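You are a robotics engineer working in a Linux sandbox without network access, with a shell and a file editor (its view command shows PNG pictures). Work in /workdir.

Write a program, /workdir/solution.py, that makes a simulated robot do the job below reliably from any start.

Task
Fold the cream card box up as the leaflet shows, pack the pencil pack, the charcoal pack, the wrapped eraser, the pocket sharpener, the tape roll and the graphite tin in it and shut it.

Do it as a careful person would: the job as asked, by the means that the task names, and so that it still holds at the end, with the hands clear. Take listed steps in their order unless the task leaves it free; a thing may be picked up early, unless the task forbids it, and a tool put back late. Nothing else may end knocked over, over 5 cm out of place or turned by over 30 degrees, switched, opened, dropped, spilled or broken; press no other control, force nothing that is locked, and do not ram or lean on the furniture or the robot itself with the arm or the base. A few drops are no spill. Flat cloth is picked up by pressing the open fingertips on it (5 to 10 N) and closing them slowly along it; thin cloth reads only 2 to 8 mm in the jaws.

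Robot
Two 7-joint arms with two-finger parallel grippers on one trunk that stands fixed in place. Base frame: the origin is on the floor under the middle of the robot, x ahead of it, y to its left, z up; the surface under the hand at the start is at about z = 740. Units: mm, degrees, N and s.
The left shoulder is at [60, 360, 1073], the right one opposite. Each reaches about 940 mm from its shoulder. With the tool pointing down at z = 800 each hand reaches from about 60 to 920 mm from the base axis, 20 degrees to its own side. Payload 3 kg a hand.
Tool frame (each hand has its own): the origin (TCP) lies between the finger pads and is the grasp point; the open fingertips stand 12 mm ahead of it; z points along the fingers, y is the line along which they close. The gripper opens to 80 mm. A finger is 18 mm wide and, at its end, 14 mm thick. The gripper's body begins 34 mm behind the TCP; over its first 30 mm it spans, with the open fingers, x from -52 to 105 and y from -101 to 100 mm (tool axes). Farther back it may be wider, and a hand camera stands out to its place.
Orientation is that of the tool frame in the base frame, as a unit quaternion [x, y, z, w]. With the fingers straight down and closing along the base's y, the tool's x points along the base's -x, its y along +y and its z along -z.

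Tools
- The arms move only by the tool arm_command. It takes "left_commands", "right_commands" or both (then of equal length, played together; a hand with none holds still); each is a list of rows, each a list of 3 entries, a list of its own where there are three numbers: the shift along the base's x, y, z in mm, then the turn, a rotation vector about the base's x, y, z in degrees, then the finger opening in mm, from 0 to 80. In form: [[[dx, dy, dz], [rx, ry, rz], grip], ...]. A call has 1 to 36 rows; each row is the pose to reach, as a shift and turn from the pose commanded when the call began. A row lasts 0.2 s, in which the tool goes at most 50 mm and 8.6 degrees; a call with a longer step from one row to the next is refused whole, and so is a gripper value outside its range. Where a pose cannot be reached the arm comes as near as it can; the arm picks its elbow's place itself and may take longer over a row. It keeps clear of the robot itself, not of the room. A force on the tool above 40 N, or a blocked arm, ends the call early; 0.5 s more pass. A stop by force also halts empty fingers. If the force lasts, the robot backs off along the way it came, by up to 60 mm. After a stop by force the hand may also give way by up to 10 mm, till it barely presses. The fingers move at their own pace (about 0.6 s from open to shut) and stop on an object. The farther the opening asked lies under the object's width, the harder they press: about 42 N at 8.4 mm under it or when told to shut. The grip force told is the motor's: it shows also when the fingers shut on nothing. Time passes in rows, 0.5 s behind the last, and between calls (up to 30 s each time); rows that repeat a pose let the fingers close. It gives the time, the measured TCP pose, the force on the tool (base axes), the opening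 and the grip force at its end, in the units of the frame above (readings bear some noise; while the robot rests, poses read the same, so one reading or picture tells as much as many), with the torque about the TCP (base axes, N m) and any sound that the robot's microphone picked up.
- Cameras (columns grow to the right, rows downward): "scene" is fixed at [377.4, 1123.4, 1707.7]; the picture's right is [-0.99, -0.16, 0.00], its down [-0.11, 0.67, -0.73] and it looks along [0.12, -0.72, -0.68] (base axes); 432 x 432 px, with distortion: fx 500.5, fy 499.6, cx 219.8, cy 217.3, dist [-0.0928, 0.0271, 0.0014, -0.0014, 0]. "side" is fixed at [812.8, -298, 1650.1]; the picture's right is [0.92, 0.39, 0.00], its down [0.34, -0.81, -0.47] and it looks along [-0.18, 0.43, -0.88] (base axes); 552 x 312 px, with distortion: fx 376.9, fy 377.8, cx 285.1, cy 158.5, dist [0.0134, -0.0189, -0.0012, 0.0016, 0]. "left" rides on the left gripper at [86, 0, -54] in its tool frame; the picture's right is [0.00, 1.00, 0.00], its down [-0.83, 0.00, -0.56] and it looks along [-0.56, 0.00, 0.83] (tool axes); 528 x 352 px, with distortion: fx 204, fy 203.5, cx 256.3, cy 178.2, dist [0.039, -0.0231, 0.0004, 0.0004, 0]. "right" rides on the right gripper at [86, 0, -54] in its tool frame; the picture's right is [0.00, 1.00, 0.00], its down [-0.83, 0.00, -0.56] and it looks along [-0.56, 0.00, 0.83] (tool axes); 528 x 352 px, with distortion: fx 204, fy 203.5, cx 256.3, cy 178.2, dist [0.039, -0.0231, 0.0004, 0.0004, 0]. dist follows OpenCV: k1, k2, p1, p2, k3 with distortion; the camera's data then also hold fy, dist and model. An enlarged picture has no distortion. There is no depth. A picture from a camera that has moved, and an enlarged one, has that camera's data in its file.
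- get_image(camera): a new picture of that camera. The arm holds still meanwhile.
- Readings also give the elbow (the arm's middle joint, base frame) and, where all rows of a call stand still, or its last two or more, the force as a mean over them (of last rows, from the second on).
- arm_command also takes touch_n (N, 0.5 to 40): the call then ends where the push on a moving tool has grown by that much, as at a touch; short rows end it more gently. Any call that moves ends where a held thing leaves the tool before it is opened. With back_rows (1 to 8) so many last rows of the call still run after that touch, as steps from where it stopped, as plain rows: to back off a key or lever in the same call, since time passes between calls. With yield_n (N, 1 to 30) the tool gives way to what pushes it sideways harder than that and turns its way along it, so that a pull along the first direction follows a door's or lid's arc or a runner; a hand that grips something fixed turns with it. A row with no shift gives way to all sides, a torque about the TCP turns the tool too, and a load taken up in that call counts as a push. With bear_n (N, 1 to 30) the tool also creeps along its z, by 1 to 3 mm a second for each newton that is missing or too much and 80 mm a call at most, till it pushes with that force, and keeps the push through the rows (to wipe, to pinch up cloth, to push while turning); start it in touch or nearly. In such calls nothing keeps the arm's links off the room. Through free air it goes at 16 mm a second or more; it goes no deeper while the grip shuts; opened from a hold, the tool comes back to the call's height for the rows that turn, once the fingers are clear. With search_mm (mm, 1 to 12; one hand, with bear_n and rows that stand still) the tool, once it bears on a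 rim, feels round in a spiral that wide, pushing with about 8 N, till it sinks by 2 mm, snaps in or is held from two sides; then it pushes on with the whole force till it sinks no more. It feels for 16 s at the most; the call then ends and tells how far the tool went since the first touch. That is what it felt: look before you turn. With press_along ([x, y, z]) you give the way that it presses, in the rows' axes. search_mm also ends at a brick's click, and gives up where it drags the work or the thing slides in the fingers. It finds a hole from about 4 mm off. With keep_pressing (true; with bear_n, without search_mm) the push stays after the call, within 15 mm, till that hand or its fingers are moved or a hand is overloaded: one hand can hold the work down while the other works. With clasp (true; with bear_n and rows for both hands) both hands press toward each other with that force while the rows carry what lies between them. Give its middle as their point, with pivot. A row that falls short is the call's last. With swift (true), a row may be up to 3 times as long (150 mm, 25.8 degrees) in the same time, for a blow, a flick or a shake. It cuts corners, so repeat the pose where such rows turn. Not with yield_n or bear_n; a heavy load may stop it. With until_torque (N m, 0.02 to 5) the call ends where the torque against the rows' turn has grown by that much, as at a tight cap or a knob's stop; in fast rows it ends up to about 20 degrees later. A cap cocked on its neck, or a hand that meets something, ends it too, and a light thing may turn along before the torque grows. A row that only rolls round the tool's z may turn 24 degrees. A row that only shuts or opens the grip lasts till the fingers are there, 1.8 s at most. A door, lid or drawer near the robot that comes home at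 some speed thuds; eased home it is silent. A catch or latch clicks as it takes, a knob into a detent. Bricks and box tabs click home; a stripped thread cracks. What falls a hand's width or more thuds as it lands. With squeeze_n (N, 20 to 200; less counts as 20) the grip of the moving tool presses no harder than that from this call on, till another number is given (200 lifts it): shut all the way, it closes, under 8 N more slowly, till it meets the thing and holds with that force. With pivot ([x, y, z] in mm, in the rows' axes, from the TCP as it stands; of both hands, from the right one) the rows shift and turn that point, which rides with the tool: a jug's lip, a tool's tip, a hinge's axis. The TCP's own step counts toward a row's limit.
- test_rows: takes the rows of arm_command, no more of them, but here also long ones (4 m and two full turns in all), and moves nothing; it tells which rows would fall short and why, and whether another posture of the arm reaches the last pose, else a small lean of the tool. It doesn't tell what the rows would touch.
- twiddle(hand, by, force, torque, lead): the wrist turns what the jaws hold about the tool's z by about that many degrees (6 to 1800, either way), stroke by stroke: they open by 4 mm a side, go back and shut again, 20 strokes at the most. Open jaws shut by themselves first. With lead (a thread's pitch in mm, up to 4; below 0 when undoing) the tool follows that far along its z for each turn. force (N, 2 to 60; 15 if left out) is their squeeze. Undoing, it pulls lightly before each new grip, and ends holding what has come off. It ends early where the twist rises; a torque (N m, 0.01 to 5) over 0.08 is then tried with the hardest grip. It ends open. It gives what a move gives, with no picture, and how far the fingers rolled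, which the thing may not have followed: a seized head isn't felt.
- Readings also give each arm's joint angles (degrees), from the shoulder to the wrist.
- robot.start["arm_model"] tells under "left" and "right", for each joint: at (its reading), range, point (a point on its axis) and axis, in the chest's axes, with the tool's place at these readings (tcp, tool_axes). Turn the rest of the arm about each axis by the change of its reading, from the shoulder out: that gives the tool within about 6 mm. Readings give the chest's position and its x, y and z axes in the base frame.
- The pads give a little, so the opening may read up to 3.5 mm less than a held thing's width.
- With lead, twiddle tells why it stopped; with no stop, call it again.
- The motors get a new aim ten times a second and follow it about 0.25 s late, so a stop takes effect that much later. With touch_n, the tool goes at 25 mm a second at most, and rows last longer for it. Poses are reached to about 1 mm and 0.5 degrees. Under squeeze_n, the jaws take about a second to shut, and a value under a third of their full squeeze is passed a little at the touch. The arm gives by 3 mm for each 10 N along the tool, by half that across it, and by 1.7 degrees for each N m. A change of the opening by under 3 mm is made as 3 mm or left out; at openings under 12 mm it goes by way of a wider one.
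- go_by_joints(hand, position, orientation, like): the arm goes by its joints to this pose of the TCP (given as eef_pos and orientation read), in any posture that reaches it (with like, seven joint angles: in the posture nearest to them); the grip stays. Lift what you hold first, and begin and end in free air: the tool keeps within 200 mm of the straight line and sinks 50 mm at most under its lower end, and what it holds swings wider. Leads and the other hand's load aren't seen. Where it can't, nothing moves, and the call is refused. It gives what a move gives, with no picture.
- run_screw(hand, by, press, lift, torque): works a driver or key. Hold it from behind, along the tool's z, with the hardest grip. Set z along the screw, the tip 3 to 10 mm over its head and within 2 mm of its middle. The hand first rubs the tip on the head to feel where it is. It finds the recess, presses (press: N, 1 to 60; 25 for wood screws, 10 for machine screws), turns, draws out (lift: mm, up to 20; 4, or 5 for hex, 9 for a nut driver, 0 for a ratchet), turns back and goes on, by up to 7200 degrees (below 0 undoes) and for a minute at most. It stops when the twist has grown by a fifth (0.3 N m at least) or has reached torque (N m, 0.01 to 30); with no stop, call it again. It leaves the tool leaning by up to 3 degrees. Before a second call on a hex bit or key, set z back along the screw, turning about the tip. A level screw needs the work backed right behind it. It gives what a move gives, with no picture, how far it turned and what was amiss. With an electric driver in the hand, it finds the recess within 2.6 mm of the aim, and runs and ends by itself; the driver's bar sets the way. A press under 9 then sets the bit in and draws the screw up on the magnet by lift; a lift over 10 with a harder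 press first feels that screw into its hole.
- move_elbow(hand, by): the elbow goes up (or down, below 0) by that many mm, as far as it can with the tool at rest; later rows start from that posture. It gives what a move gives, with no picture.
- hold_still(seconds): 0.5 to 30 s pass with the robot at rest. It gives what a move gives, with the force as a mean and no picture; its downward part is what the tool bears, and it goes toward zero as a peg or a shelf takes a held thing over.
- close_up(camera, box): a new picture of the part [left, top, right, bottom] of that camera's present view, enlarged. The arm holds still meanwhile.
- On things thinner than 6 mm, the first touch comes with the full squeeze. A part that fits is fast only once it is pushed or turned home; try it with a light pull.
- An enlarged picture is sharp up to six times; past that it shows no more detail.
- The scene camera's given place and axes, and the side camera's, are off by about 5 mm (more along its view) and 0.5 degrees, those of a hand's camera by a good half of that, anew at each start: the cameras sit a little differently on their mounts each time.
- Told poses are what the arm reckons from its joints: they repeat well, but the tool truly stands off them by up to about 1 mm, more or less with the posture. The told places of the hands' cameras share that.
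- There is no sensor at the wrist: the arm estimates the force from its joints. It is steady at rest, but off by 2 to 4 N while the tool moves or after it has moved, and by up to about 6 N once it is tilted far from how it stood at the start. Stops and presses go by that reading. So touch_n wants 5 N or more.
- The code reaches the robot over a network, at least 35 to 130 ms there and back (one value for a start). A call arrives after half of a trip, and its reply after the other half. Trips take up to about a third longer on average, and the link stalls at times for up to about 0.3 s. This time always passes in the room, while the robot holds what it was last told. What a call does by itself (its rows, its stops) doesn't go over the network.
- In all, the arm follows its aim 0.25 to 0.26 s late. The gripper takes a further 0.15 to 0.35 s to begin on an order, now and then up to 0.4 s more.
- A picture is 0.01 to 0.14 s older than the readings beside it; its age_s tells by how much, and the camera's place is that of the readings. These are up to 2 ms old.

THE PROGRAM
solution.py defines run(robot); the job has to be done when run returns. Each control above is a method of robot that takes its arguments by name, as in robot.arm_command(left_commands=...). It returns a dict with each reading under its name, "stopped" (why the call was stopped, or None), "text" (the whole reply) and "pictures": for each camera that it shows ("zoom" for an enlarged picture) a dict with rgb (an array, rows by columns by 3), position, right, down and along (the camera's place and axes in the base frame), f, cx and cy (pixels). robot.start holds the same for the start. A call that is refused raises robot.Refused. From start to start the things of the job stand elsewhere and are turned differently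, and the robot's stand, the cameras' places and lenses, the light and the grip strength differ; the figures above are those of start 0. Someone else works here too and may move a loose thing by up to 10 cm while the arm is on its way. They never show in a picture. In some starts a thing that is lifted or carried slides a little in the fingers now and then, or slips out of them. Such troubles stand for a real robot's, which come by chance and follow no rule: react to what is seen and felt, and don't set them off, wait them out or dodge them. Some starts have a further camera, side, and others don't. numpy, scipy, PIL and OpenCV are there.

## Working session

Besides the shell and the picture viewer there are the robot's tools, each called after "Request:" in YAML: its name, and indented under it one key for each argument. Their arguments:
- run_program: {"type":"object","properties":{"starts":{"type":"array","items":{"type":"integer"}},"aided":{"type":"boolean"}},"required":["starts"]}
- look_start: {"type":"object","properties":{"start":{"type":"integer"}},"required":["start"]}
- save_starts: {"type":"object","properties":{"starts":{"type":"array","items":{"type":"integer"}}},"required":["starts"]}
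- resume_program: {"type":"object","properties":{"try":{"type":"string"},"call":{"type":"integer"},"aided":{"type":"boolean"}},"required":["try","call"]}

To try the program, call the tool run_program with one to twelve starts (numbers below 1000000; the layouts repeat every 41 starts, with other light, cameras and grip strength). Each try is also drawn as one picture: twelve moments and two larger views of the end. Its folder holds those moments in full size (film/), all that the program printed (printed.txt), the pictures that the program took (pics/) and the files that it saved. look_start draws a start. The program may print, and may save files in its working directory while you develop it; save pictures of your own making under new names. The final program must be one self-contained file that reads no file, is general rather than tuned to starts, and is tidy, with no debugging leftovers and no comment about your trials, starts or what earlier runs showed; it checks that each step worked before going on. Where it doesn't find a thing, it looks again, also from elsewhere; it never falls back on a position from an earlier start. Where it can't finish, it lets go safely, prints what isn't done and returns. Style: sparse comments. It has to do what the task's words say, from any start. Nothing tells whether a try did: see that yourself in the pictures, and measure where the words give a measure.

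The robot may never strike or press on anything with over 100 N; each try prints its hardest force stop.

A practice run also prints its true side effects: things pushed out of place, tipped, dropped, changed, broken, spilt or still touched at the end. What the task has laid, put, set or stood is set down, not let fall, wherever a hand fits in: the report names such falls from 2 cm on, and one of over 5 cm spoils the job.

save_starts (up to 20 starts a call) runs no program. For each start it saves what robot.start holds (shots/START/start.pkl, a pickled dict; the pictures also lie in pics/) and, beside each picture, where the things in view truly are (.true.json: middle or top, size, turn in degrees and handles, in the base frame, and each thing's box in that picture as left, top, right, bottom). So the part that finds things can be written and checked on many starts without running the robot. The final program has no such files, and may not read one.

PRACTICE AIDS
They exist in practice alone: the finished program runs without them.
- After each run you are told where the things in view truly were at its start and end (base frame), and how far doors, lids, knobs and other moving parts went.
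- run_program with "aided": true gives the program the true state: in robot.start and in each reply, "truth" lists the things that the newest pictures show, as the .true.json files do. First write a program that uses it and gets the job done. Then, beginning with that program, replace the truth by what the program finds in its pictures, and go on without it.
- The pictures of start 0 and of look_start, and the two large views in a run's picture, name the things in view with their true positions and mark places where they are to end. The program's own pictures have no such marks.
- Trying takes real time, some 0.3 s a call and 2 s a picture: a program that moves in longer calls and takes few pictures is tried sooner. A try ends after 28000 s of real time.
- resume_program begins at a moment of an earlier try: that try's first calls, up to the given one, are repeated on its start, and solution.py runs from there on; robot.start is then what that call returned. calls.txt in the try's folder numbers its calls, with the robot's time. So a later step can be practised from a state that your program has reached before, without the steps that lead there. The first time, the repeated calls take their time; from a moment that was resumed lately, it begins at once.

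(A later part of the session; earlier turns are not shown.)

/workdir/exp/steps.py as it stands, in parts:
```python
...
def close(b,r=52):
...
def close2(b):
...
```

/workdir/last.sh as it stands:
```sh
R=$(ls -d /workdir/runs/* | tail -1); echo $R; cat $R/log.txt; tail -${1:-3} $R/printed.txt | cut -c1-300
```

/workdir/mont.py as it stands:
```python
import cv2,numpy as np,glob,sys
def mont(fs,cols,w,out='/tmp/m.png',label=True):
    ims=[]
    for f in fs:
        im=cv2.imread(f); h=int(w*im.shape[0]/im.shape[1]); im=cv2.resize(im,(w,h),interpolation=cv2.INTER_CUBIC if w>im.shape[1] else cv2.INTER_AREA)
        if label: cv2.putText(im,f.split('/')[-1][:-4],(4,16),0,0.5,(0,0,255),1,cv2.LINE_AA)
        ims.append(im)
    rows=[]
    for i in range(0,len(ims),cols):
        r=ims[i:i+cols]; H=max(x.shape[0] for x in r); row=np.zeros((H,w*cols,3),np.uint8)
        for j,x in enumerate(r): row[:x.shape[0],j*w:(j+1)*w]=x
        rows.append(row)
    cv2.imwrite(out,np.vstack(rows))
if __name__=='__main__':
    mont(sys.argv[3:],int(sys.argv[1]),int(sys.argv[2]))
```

```bash
cd /workdir && sh last.sh | cut -c1-260
```

```text
/workdir/runs/057_start2
319 rel        L[ -1.  105.1 118.5][ 2.7 -0.6  0.5] R[  0.1 -83.2  38.1][ 0.1 -1.3 -1.6] box[0. 0. 1.]-0/0 lid=34.4 wt=79.4 fw=89.5 iw=99.6 flap=55.7 Lw=99.5 Rw=103.4 bw=57.4
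     lid state 57.6 34.4
     stage room 21 99 gap 118 1 None [-23.  21.  15. 125.  41.  62. -52.] [ 41.  39.   2. 116. 134.  42.  19.]
     q [-24, 21, 16, 125, 40, 62, -52] [241, 416, 1339] [41, 39, 2, 116, 134, 42, 19] [258, -186, 1266]
322 staged     L[  0.2 123.7 126.1][ 2.2 -0.4  0.6] R[  0.1 -83.2  38.1][ 0.5 -0.9 -1.2] box[0. 0. 1.]-0/0 wt=79.4 fw=89.5 iw=99.6 lid=33.6 flap=55.7 Rw=103.4 Lw=99.5 bw=62.3
323 c50        L[ 0.6 53.3 65.8][1.8 1.1 1.1] R[  0.2 -83.5  38.1][ 0.4 -1.8 -1.1] box[0. 0. 1.]-0/0 wt=79.4 fw=89.5 iw=99.6 lid=49.7 bw=90.5 RB=90.0 LB=90.0 flap=55.7
324 c67        L[ 0.7 47.1 59.3][0.8 2.8 2. ] R[  0.  -83.9  38.1][ 0.6 -2.4 -1. ] box[ 0.3 -1.   1. ]-0/0 wt=79.4 fw=89.5 iw=99.6 lid=65.8 bw=90.5 flap=55.7 RB=90.0 LB=90.0
326 away       L[ 0.6 46.6 59.2][ 1.  -0.   2.6] R[  0.2 -96.6  85.2][-0.1 -2.8 -1.1] box[-0.7 -1.2  1. ]-0/0 flap=55.7 lid=65.7 bw=90.5 wt=79.4 fw=89.5 iw=99.6 RB=90.0 LB=90.0
327 t-83       L[ 0.6 46.7 59.3][0.8 0.6 3. ] R[  0.2 -89.6  84.9][-0.  -2.9 -1.4] box[-0.7 -1.2  1. ]-0/0 flap=58.2 lid=65.6 bw=90.4 wt=79.4 fw=89.5 iw=99.6 RB=89.9 LB=89.9
328 t-74       L[ 0.7 46.7 59.3][1.  1.4 2.8] R[  0.1 -80.9  81. ][ 0.7 -2.7 -1.6] box[-0.7 -1.2  1. ]-0/0 flap=71.6 wt=79.4 lid=65.8 bw=90.3 fw=89.5 iw=99.6 RB=89.8 LB=89.8
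329 t-65       L[ 0.7 47.6 59.7][0.7 3.2 3.6] R[  0.  -73.3  77.7][ 0.9 -4.8 -0.7] box[ 0.3 -1.   1. ]-0/0 flap=88.1 wt=79.4 lid=66.4 bw=89.3 iw=99.6 fw=89.5 RB=89.5 LB=89.5
330 t-56       L[ 0.8 48.3 59.6][1.5 4.4 2.7] R[  0.  -64.8  76.9][-1.  -6.8  0.1] box[ 0.3 -1.   1. ]-0/0 flap=104.2 wt=79.4 lid=68.9 bw=87.3 iw=99.6 fw=89.5 RB=89.4 LB=89.4
332 d73        L[ 0.6 46.8 56.2][-0.6  5.8  2.9] R[  0.2 -66.1  67.4][-0.5 -6.3 -0.7] box[-0.7 -1.2  1. ]-0/0 flap=107.8 wt=79.4 lid=75.6 bw=86.8 iw=99.6 fw=89.5 RB=89.4 LB=89.4
333 d79        L[ 0.5 46.2 53.7][0.4 7.6 5.1] R[ -0.  -66.5  57.4][-0.6 -8.  -1.4] box[-0.7 -1.2  1. ]-0/0 wt=79.4 flap=113.1 iw=99.6 fw=89.5 lid=81.3 bw=86.2 RB=89.3 LB=89.3
334 off        L[ 0.5 43.9 52.9][0.2 1.7 2.7] R[  0.  -96.4  62.8][ 1.4  0.2 -0.1] box[-1.2 -3.4  1. ]-0/0 wt=79.4 flap=92.7 lid=81.2 bw=87.0 fw=89.5 iw=99.6 RB=89.4 LB=89.4
336 c95        L[ 1.2 42.1 45.4][-2.2  1.3  9.3] R[ -0.2 -96.4  62.8][ 1.3  0.  -0.1] box[ 0.1 -4.1  1. ]-0/0 wt=79.4 lid=95.1 bw=87.6 fw=89.5 iw=99.6 flap=84.6 RB=89.4 LB=89.4
337 left up    L[  0.2 133.2 145.5][ 1.4 -1.2 -0.2] R[ -0.1 -96.4  62.7][ 1.4 -0.2 -0.5] box[ 0.1 -4.1  1. ]-0/0 wt=79.4 fw=89.5 iw=99.6 flap=84.6 lid=95.1 bw=87.5 Rw=103.0 Lw=99.2
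339 press      L[  0.1 133.2 145.4][ 1.7 -1.4  0.1] R[  0.3 -55.9  51.6][-0.8 -1.1 -0.3] box[ 0.1 -4.1  1. ]-0/0 wt=79.4 iw=99.6 flap=84.6 fw=89.5 lid=95.1 Rw=103.0 Lw=99.2 Rs=90.0
341 free       L[  0.3 133.3 145.4][ 1.6 -1.6 -0.5] R[ -0.2 -55.9 149.1][ 2.  -2.4 -1.6] box[ 0.1 -4.1  1. ]-0/0 wt=79.4 lid=95.1 iw=99.6 fw=89.5 flap=84.6 bw=87.5 RB=89.4 LB=89.4
344 later      L[  0.3 133.3 145.4][ 1.6 -1.6 -0.5] R[ -0.2 -55.9 149.1][ 2.  -2.4 -1.6] box[ 0.1 -4.1  1. ]-0/0 wt=79.4 lid=95.1 iw=99.6 fw=89.5 flap=84.6 bw=87.5 RB=89.4 LB=89.4
```

View /workdir/runs/057_start2/film.png

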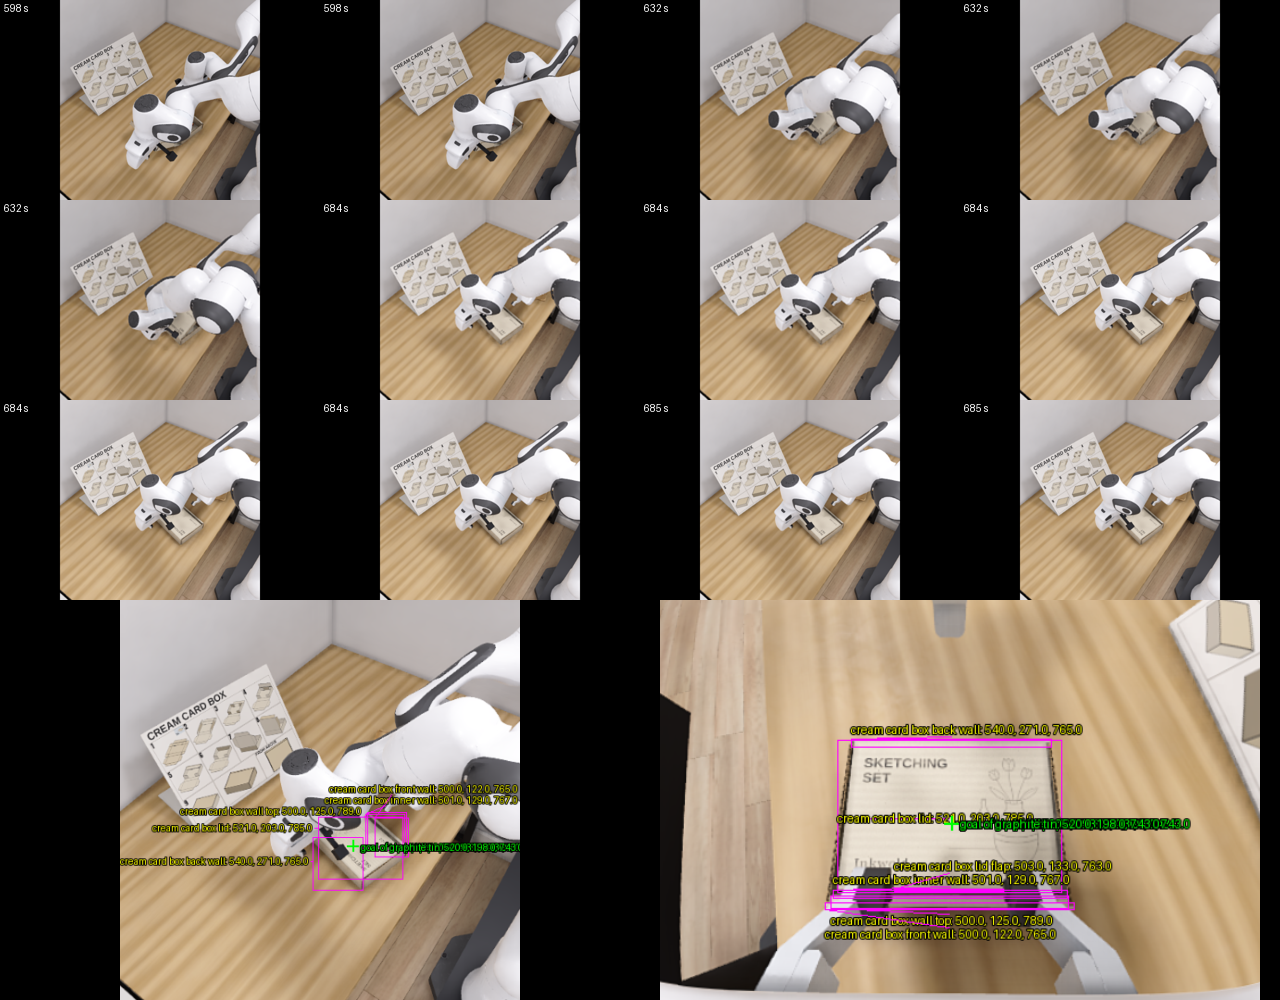

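```bash
cd /workdir
cat topv.py; cat tools_summ.py | head -40; ls shots/2/pics; python3 -c "
import pickle;s=pickle.load(open('shots/2/start.pkl','rb'));print(s.keys());print({k:(v if k!='rgb' else v.shape) for k,v in s['pictures']['left'].items()})"
```

```text
import numpy as np,pickle,cv2
def project(c,P):
    d=np.asarray(P,float)-c['position']; z=d@np.array(c['along']); x=d@np.array(c['right'])/z; y=d@np.array(c['down'])/z
    if 'dist' in c:
        k1,k2,p1,p2,k3=c['dist']; r=x*x+y*y; k=1+r*(k1+r*(k2+r*k3))
        x,y=x*k+2*p1*x*y+p2*(r+2*x*x),y*k+p1*(r+2*y*y)+2*p2*x*y
        x=np.where(r>2.6,1e3,x)
    return np.stack([np.where(z>1,c['f']*x+c['cx'],-9),c.get('fy',c['f'])*y+c['cy']],-1)
def top(c,x0,x1,y0,y1,s,z=740):
    X,Y=np.meshgrid(np.arange(x1,x0,-s),np.arange(y1,y0,-s),indexing='ij')
    uv=project(c,np.stack([X,Y,X*0+z],-1)).astype(np.float32)
    return cv2.remap(c['rgb'],uv[...,0],uv[...,1],cv2.INTER_LINEAR)
if __name__=='__main__':
    T=[]
    for s in range(40):
        c=pickle.load(open(f'shots/{s}/start.pkl','rb'))['pictures']['scene']
        im=top(c,200,1100,-500,900,5)[...,::-1].copy()
        for x in (400,600,800,1000):
            for y in (-300,0,300,600): cv2.drawMarker(im,((900-y)//5,(1100-x)//5),(0,0,255),cv2.MARKER_CROSS,5)
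        cv2.putText(im,str(s),(3,14),0,.5,(0,255,255),1); T.append(im)
    cv2.imwrite('/tmp/m.png',np.vstack([np.hstack(T[i:i+7]+[T[0]*0]*(7-len(T[i:i+7]))) for i in range(0,40,7)]))
import json,pickle,glob
names=set()
for i in range(41):
    try: s=pickle.load(open(f'shots/{i}/start.pkl','rb'))
    except: continue
    T={}
    for f in glob.glob(f'shots/{i}/pics/*.true.json'):
        for t in json.load(open(f))['things']: T[t['name']]=t
    b=T['cream card box']; tr=T.get('goods tray',{})
    print(i,len(s['pictures']),'box',b['centre'],b['size'],b['yaw'],'tray',tr.get('centre'),tr.get('yaw'),s['left_eef_pos'],s['right_eef_pos'],s['pictures']['scene']['position'],s['chest position'][2])
    names|=set((k,tuple(v.get('size',()))) for k,v in T.items())
print(sorted(names))
000_left.json
000_left.png
000_left.true.json
000_right.json
000_right.png
000_right.true.json
000_scene.json
000_scene.png
000_scene.true.json
000_side.json
000_side.png
000_side.true.json
dict_keys(['stopped', 'text', 'time_s', 'left_eef_pos', 'left_orientation', 'left_wrist_force', 'left_torque', 'left_grip_width', 'left_grasp_force', 'left_joint angles', 'left_elbow', 'right_eef_pos', 'right_orientation', 'right_wrist_force', 'right_torque', 'right_grip_width', 'right_grasp_force', 'right_joint angles', 'right_elbow', 'chest position', 'chest axes', 'pictures', 'arm_model'])
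{'position': array([ 534.8,  162.7, 1067.2]), 'right': array([-2.e-04,  1.e+00,  4.e-04]), 'down': array([ 8.264e-01, -1.000e-04,  5.631e-01]), 'along': array([ 5.631e-01,  5.000e-04, -8.264e-01]), 'f': 204.0, 'cx': 256.3, 'cy': 178.2, 'fy': 203.5, 'dist': array([ 0.039 , -0.0231,  0.0004,  0.0004,  0.    ]), 'model': 'radial', 'age_s': 0.031, 'rgb': (352, 528, 3)}
```

```bash
cd /workdir && python3 mont.py 5 300 $(for i in 0 1 3 4 5 6 7 8 9 10 11 12 13 14 15 16 17 18 19 20; do echo shots/$i/pics/000_scene.png; done) && python3 - <<'E'
import json,pickle,glob
for i in range(40):
    s=pickle.load(open(f'shots/{i}/start.pkl','rb')); T={}
    for f in glob.glob(f'shots/{i}/pics/*.true.json'):
        for t in json.load(open(f))['things']: T[t['name']]=t
    b=T['cream card box']; tr=T.get('goods tray',{})
    print(i,len(s['pictures']),[round(x) for x in b['centre']],round(b['yaw']),[round(x) for x in tr.get('centre',[])][:2],round(tr.get('yaw',0)),round(s['chest position'][2]),end=' | ' if i%2==0 else '\n')
E
```

```text
0 4 [589, 243, 741] 46 [516, -115] -106 1073 | 1 4 [604, 263, 741] 32 [586, -180] 124 1073
2 4 [540, 159, 741] -94 [551, -161] 105 1073 | 3 4 [580, 240, 741] -54 [607, -150] 161 1073
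4 4 [466, 93, 741] -84 [480, -272] -104 1073 | 5 4 [485, 79, 741] -68 [520, -263] -104 1073
6 4 [527, 214, 741] -111 [] 0 1073 | 7 4 [572, 200, 741] -91 [582, -273] -86 1073
8 4 [538, 152, 741] -113 [552, -380] 56 1073 | 9 4 [472, 158, 741] -81 [578, -216] -178 1073
10 4 [423, 220, 741] 16 [561, -229] 10 1073 | 11 4 [648, 203, 741] -13 [629, -171] -155 1073
12 4 [418, 202, 741] -110 [] 0 1073 | 13 4 [551, 152, 741] -81 [662, -209] 167 1073
14 4 [429, 121, 741] 18 [610, -163] 103 1073 | 15 4 [536, 203, 741] -27 [] 0 1073
16 4 [649, 295, 741] -163 [527, -179] 8 1073 | 17 4 [578, 221, 741] -43 [] 0 1073
18 4 [536, 234, 741] -98 [545, -152] -133 1073 | 19 4 [444, 122, 741] -31 [498, -279] -78 1073
20 4 [601, 137, 741] -3 [659, -231] 26 1073 | 21 4 [568, 88, 741] -85 [538, -319] -1 1073
22 4 [636, 48, 741] 0 [562, -326] 178 1073 | 23 4 [592, 189, 741] 0 [528, -214] -153 1073
24 4 [650, 244, 741] -4 [595, -114] -103 1073 | 25 4 [605, 115, 741] 45 [] 0 1073
26 4 [475, 154, 741] -90 [] 0 1073 | 27 4 [635, 130, 741] 22 [] 0 1073
28 4 [556, 38, 741] -94 [460, -338] -146 1073 | 29 4 [544, 139, 741] -90 [486, -254] -179 1073
30 4 [476, 35, 741] -111 [522, -360] 99 1073 | 31 4 [587, 102, 741] -80 [535, -257] -100 1073
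32 4 [501, 239, 741] -117 [589, -150] -73 1073 | 33 4 [554, 275, 741] -1 [562, -90] 93 1073
34 4 [479, -44, 741] 16 [] 0 1073 | 35 4 [546, 207, 741] -102 [649, -135] -72 1073
36 4 [512, 149, 741] -102 [523, -182] 157 1073 | 37 4 [513, 277, 741] -74 [426, -181] 46 1073
38 4 [514, 250, 741] -142 [592, -190] -176 1073 | 39 4 [479, 95, 741] -60 [522, -342] 139 1073
```

View /tmp/m.png

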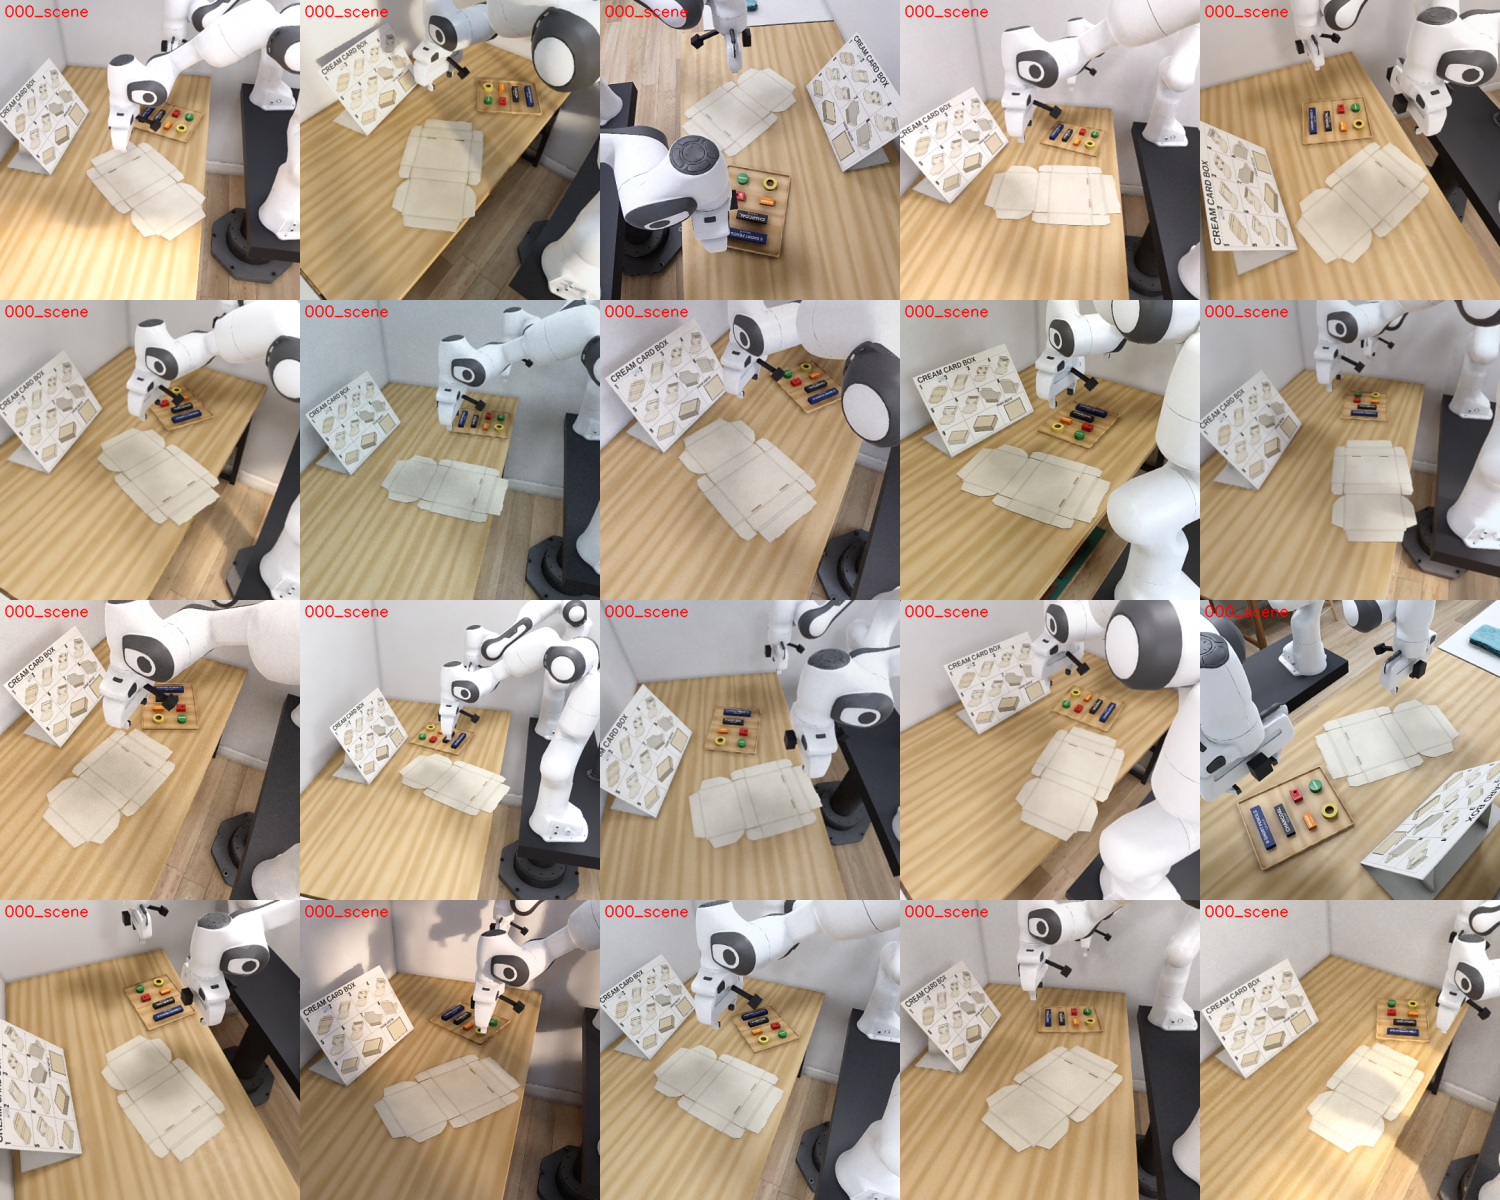

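```bash
cd /workdir && ls runs/03[4-9]*/pics runs/048*/pics runs/05[0-7]*/pics | grep -v json | tr '\n' ' ' | cut -c1-3000
```

```text
runs/034_start2/pics: 000_left.png 000_right.png 000_scene.png 000_side.png 002_left.png 036_right.png 066_left.png 067_right.png 068_scene.png  runs/035_start2/pics: 069_scene.png 071_left.png 100_right.png 119_scene.png  runs/036_start2/pics: 129_scene.png  runs/037_start2/pics: 135_scene.png  runs/038_start2/pics: 143_right.png 174_left.png 175_right.png 176_scene.png  runs/039_start2/pics: 180_left.png 181_right.png 182_scene.png  runs/048_start2/pics: 203_right.png 204_scene.png 215_right.png 225_right.png 237_right.png 247_right.png 258_right.png 269_right.png 271_right.png  runs/050_start2/pics: 294_left.png 308_left.png  runs/051_start2/pics: 310_left.png 316_right.png 321_left.png 322_right.png 326_scene.png  runs/052_start2/pics: 318_right.png 322_left.png 323_right.png 334_left.png 335_right.png 338_left.png 343_scene.png  runs/053_start2/pics: 332_right.png 340_right.png 345_left.png 353_left.png 356_left.png 357_right.png 358_scene.png  runs/054_start2/pics: 333_right.png 342_right.png 347_left.png 354_left.png 358_left.png 359_right.png 360_scene.png  runs/055_start2/pics: 361_scene.png 366_right.png 372_right.png 376_scene.png 380_right.png 384_right.png 387_right.png 399_right.png 401_right.png 402_scene.png  runs/056_start2/pics: 374_right.png 378_scene.png 381_right.png 388_right.png 390_right.png 395_right.png 399_right.png 404_right.png 406_right.png 407_scene.png  runs/057_start2/pics: 392_left.png 396_right.png 402_right.png 406_right.png 412_right.png 415_right.png 416_scene.png 
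```

```bash
cd /workdir && python3 mont.py 3 528 shots/0/pics/000_left.png shots/20/pics/000_left.png shots/17/pics/000_left.png shots/15/pics/000_right.png shots/7/pics/000_right.png shots/20/pics/000_right.png
```

```text
(no output)
```

View /tmp/m.png

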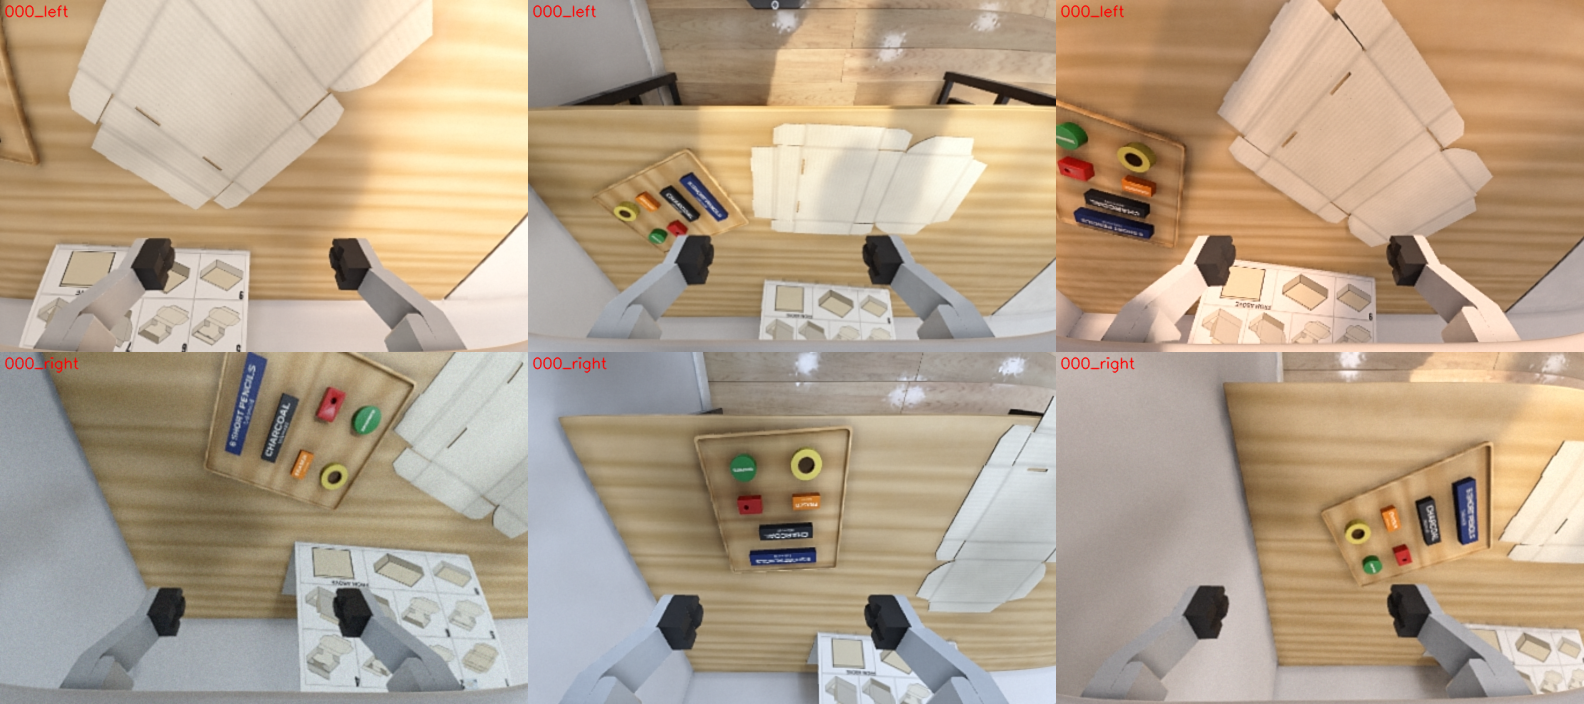

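```bash
cd /workdir && python3 mont.py 3 528 runs/034*/pics/066_left.png runs/035*/pics/100_right.png runs/038*/pics/143_right.png runs/048*/pics/271_right.png runs/050*/pics/308_left.png runs/055*/pics/366_right.png runs/054*/pics/358_left.png runs/056*/pics/388_right.png runs/057*/pics/402_right.png
```

```text
(no output)
```

View /tmp/m.png

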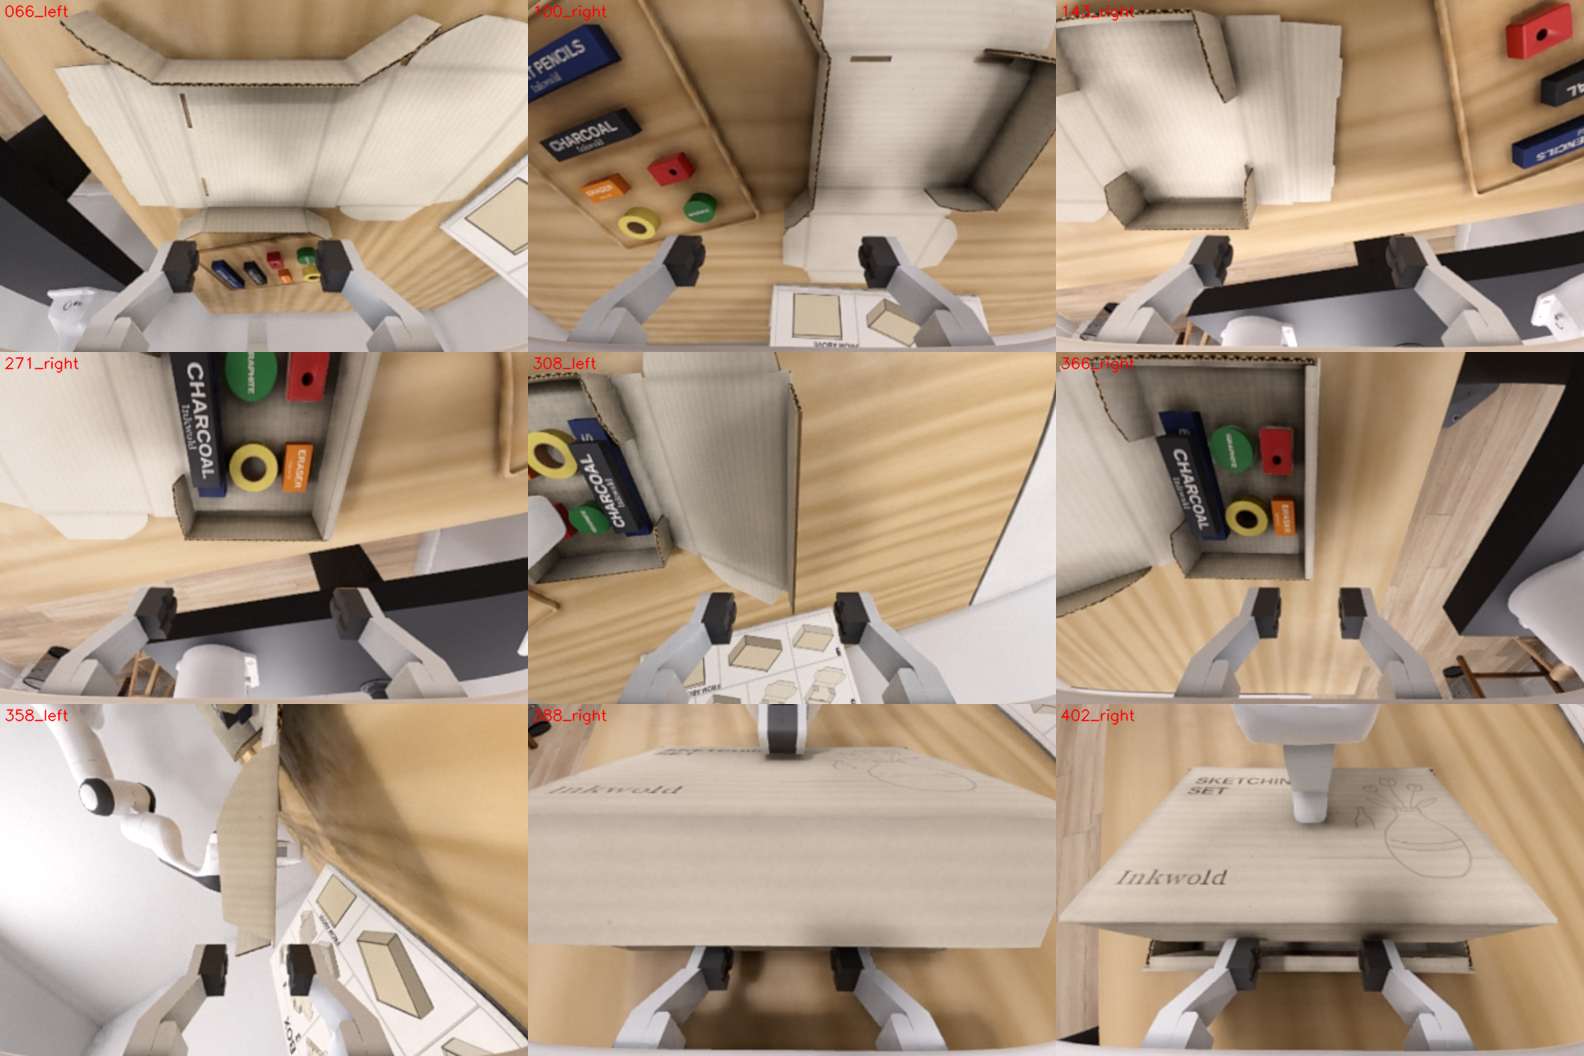

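```bash
cd /workdir; ls; ls exp
```

```text
arm.py
exp
geo.py
last.sh
lib0.py
mk.py
mont.py
off.py
packopt.py
pics
runs
shots
solution.py
start0
t_.py
tools_summ.py
topv.py
e1.py
e2.py
e3.py
e4.py
e5.py
e6.py
e7.py
kin.py
lib.py
model.py
steps.py
```

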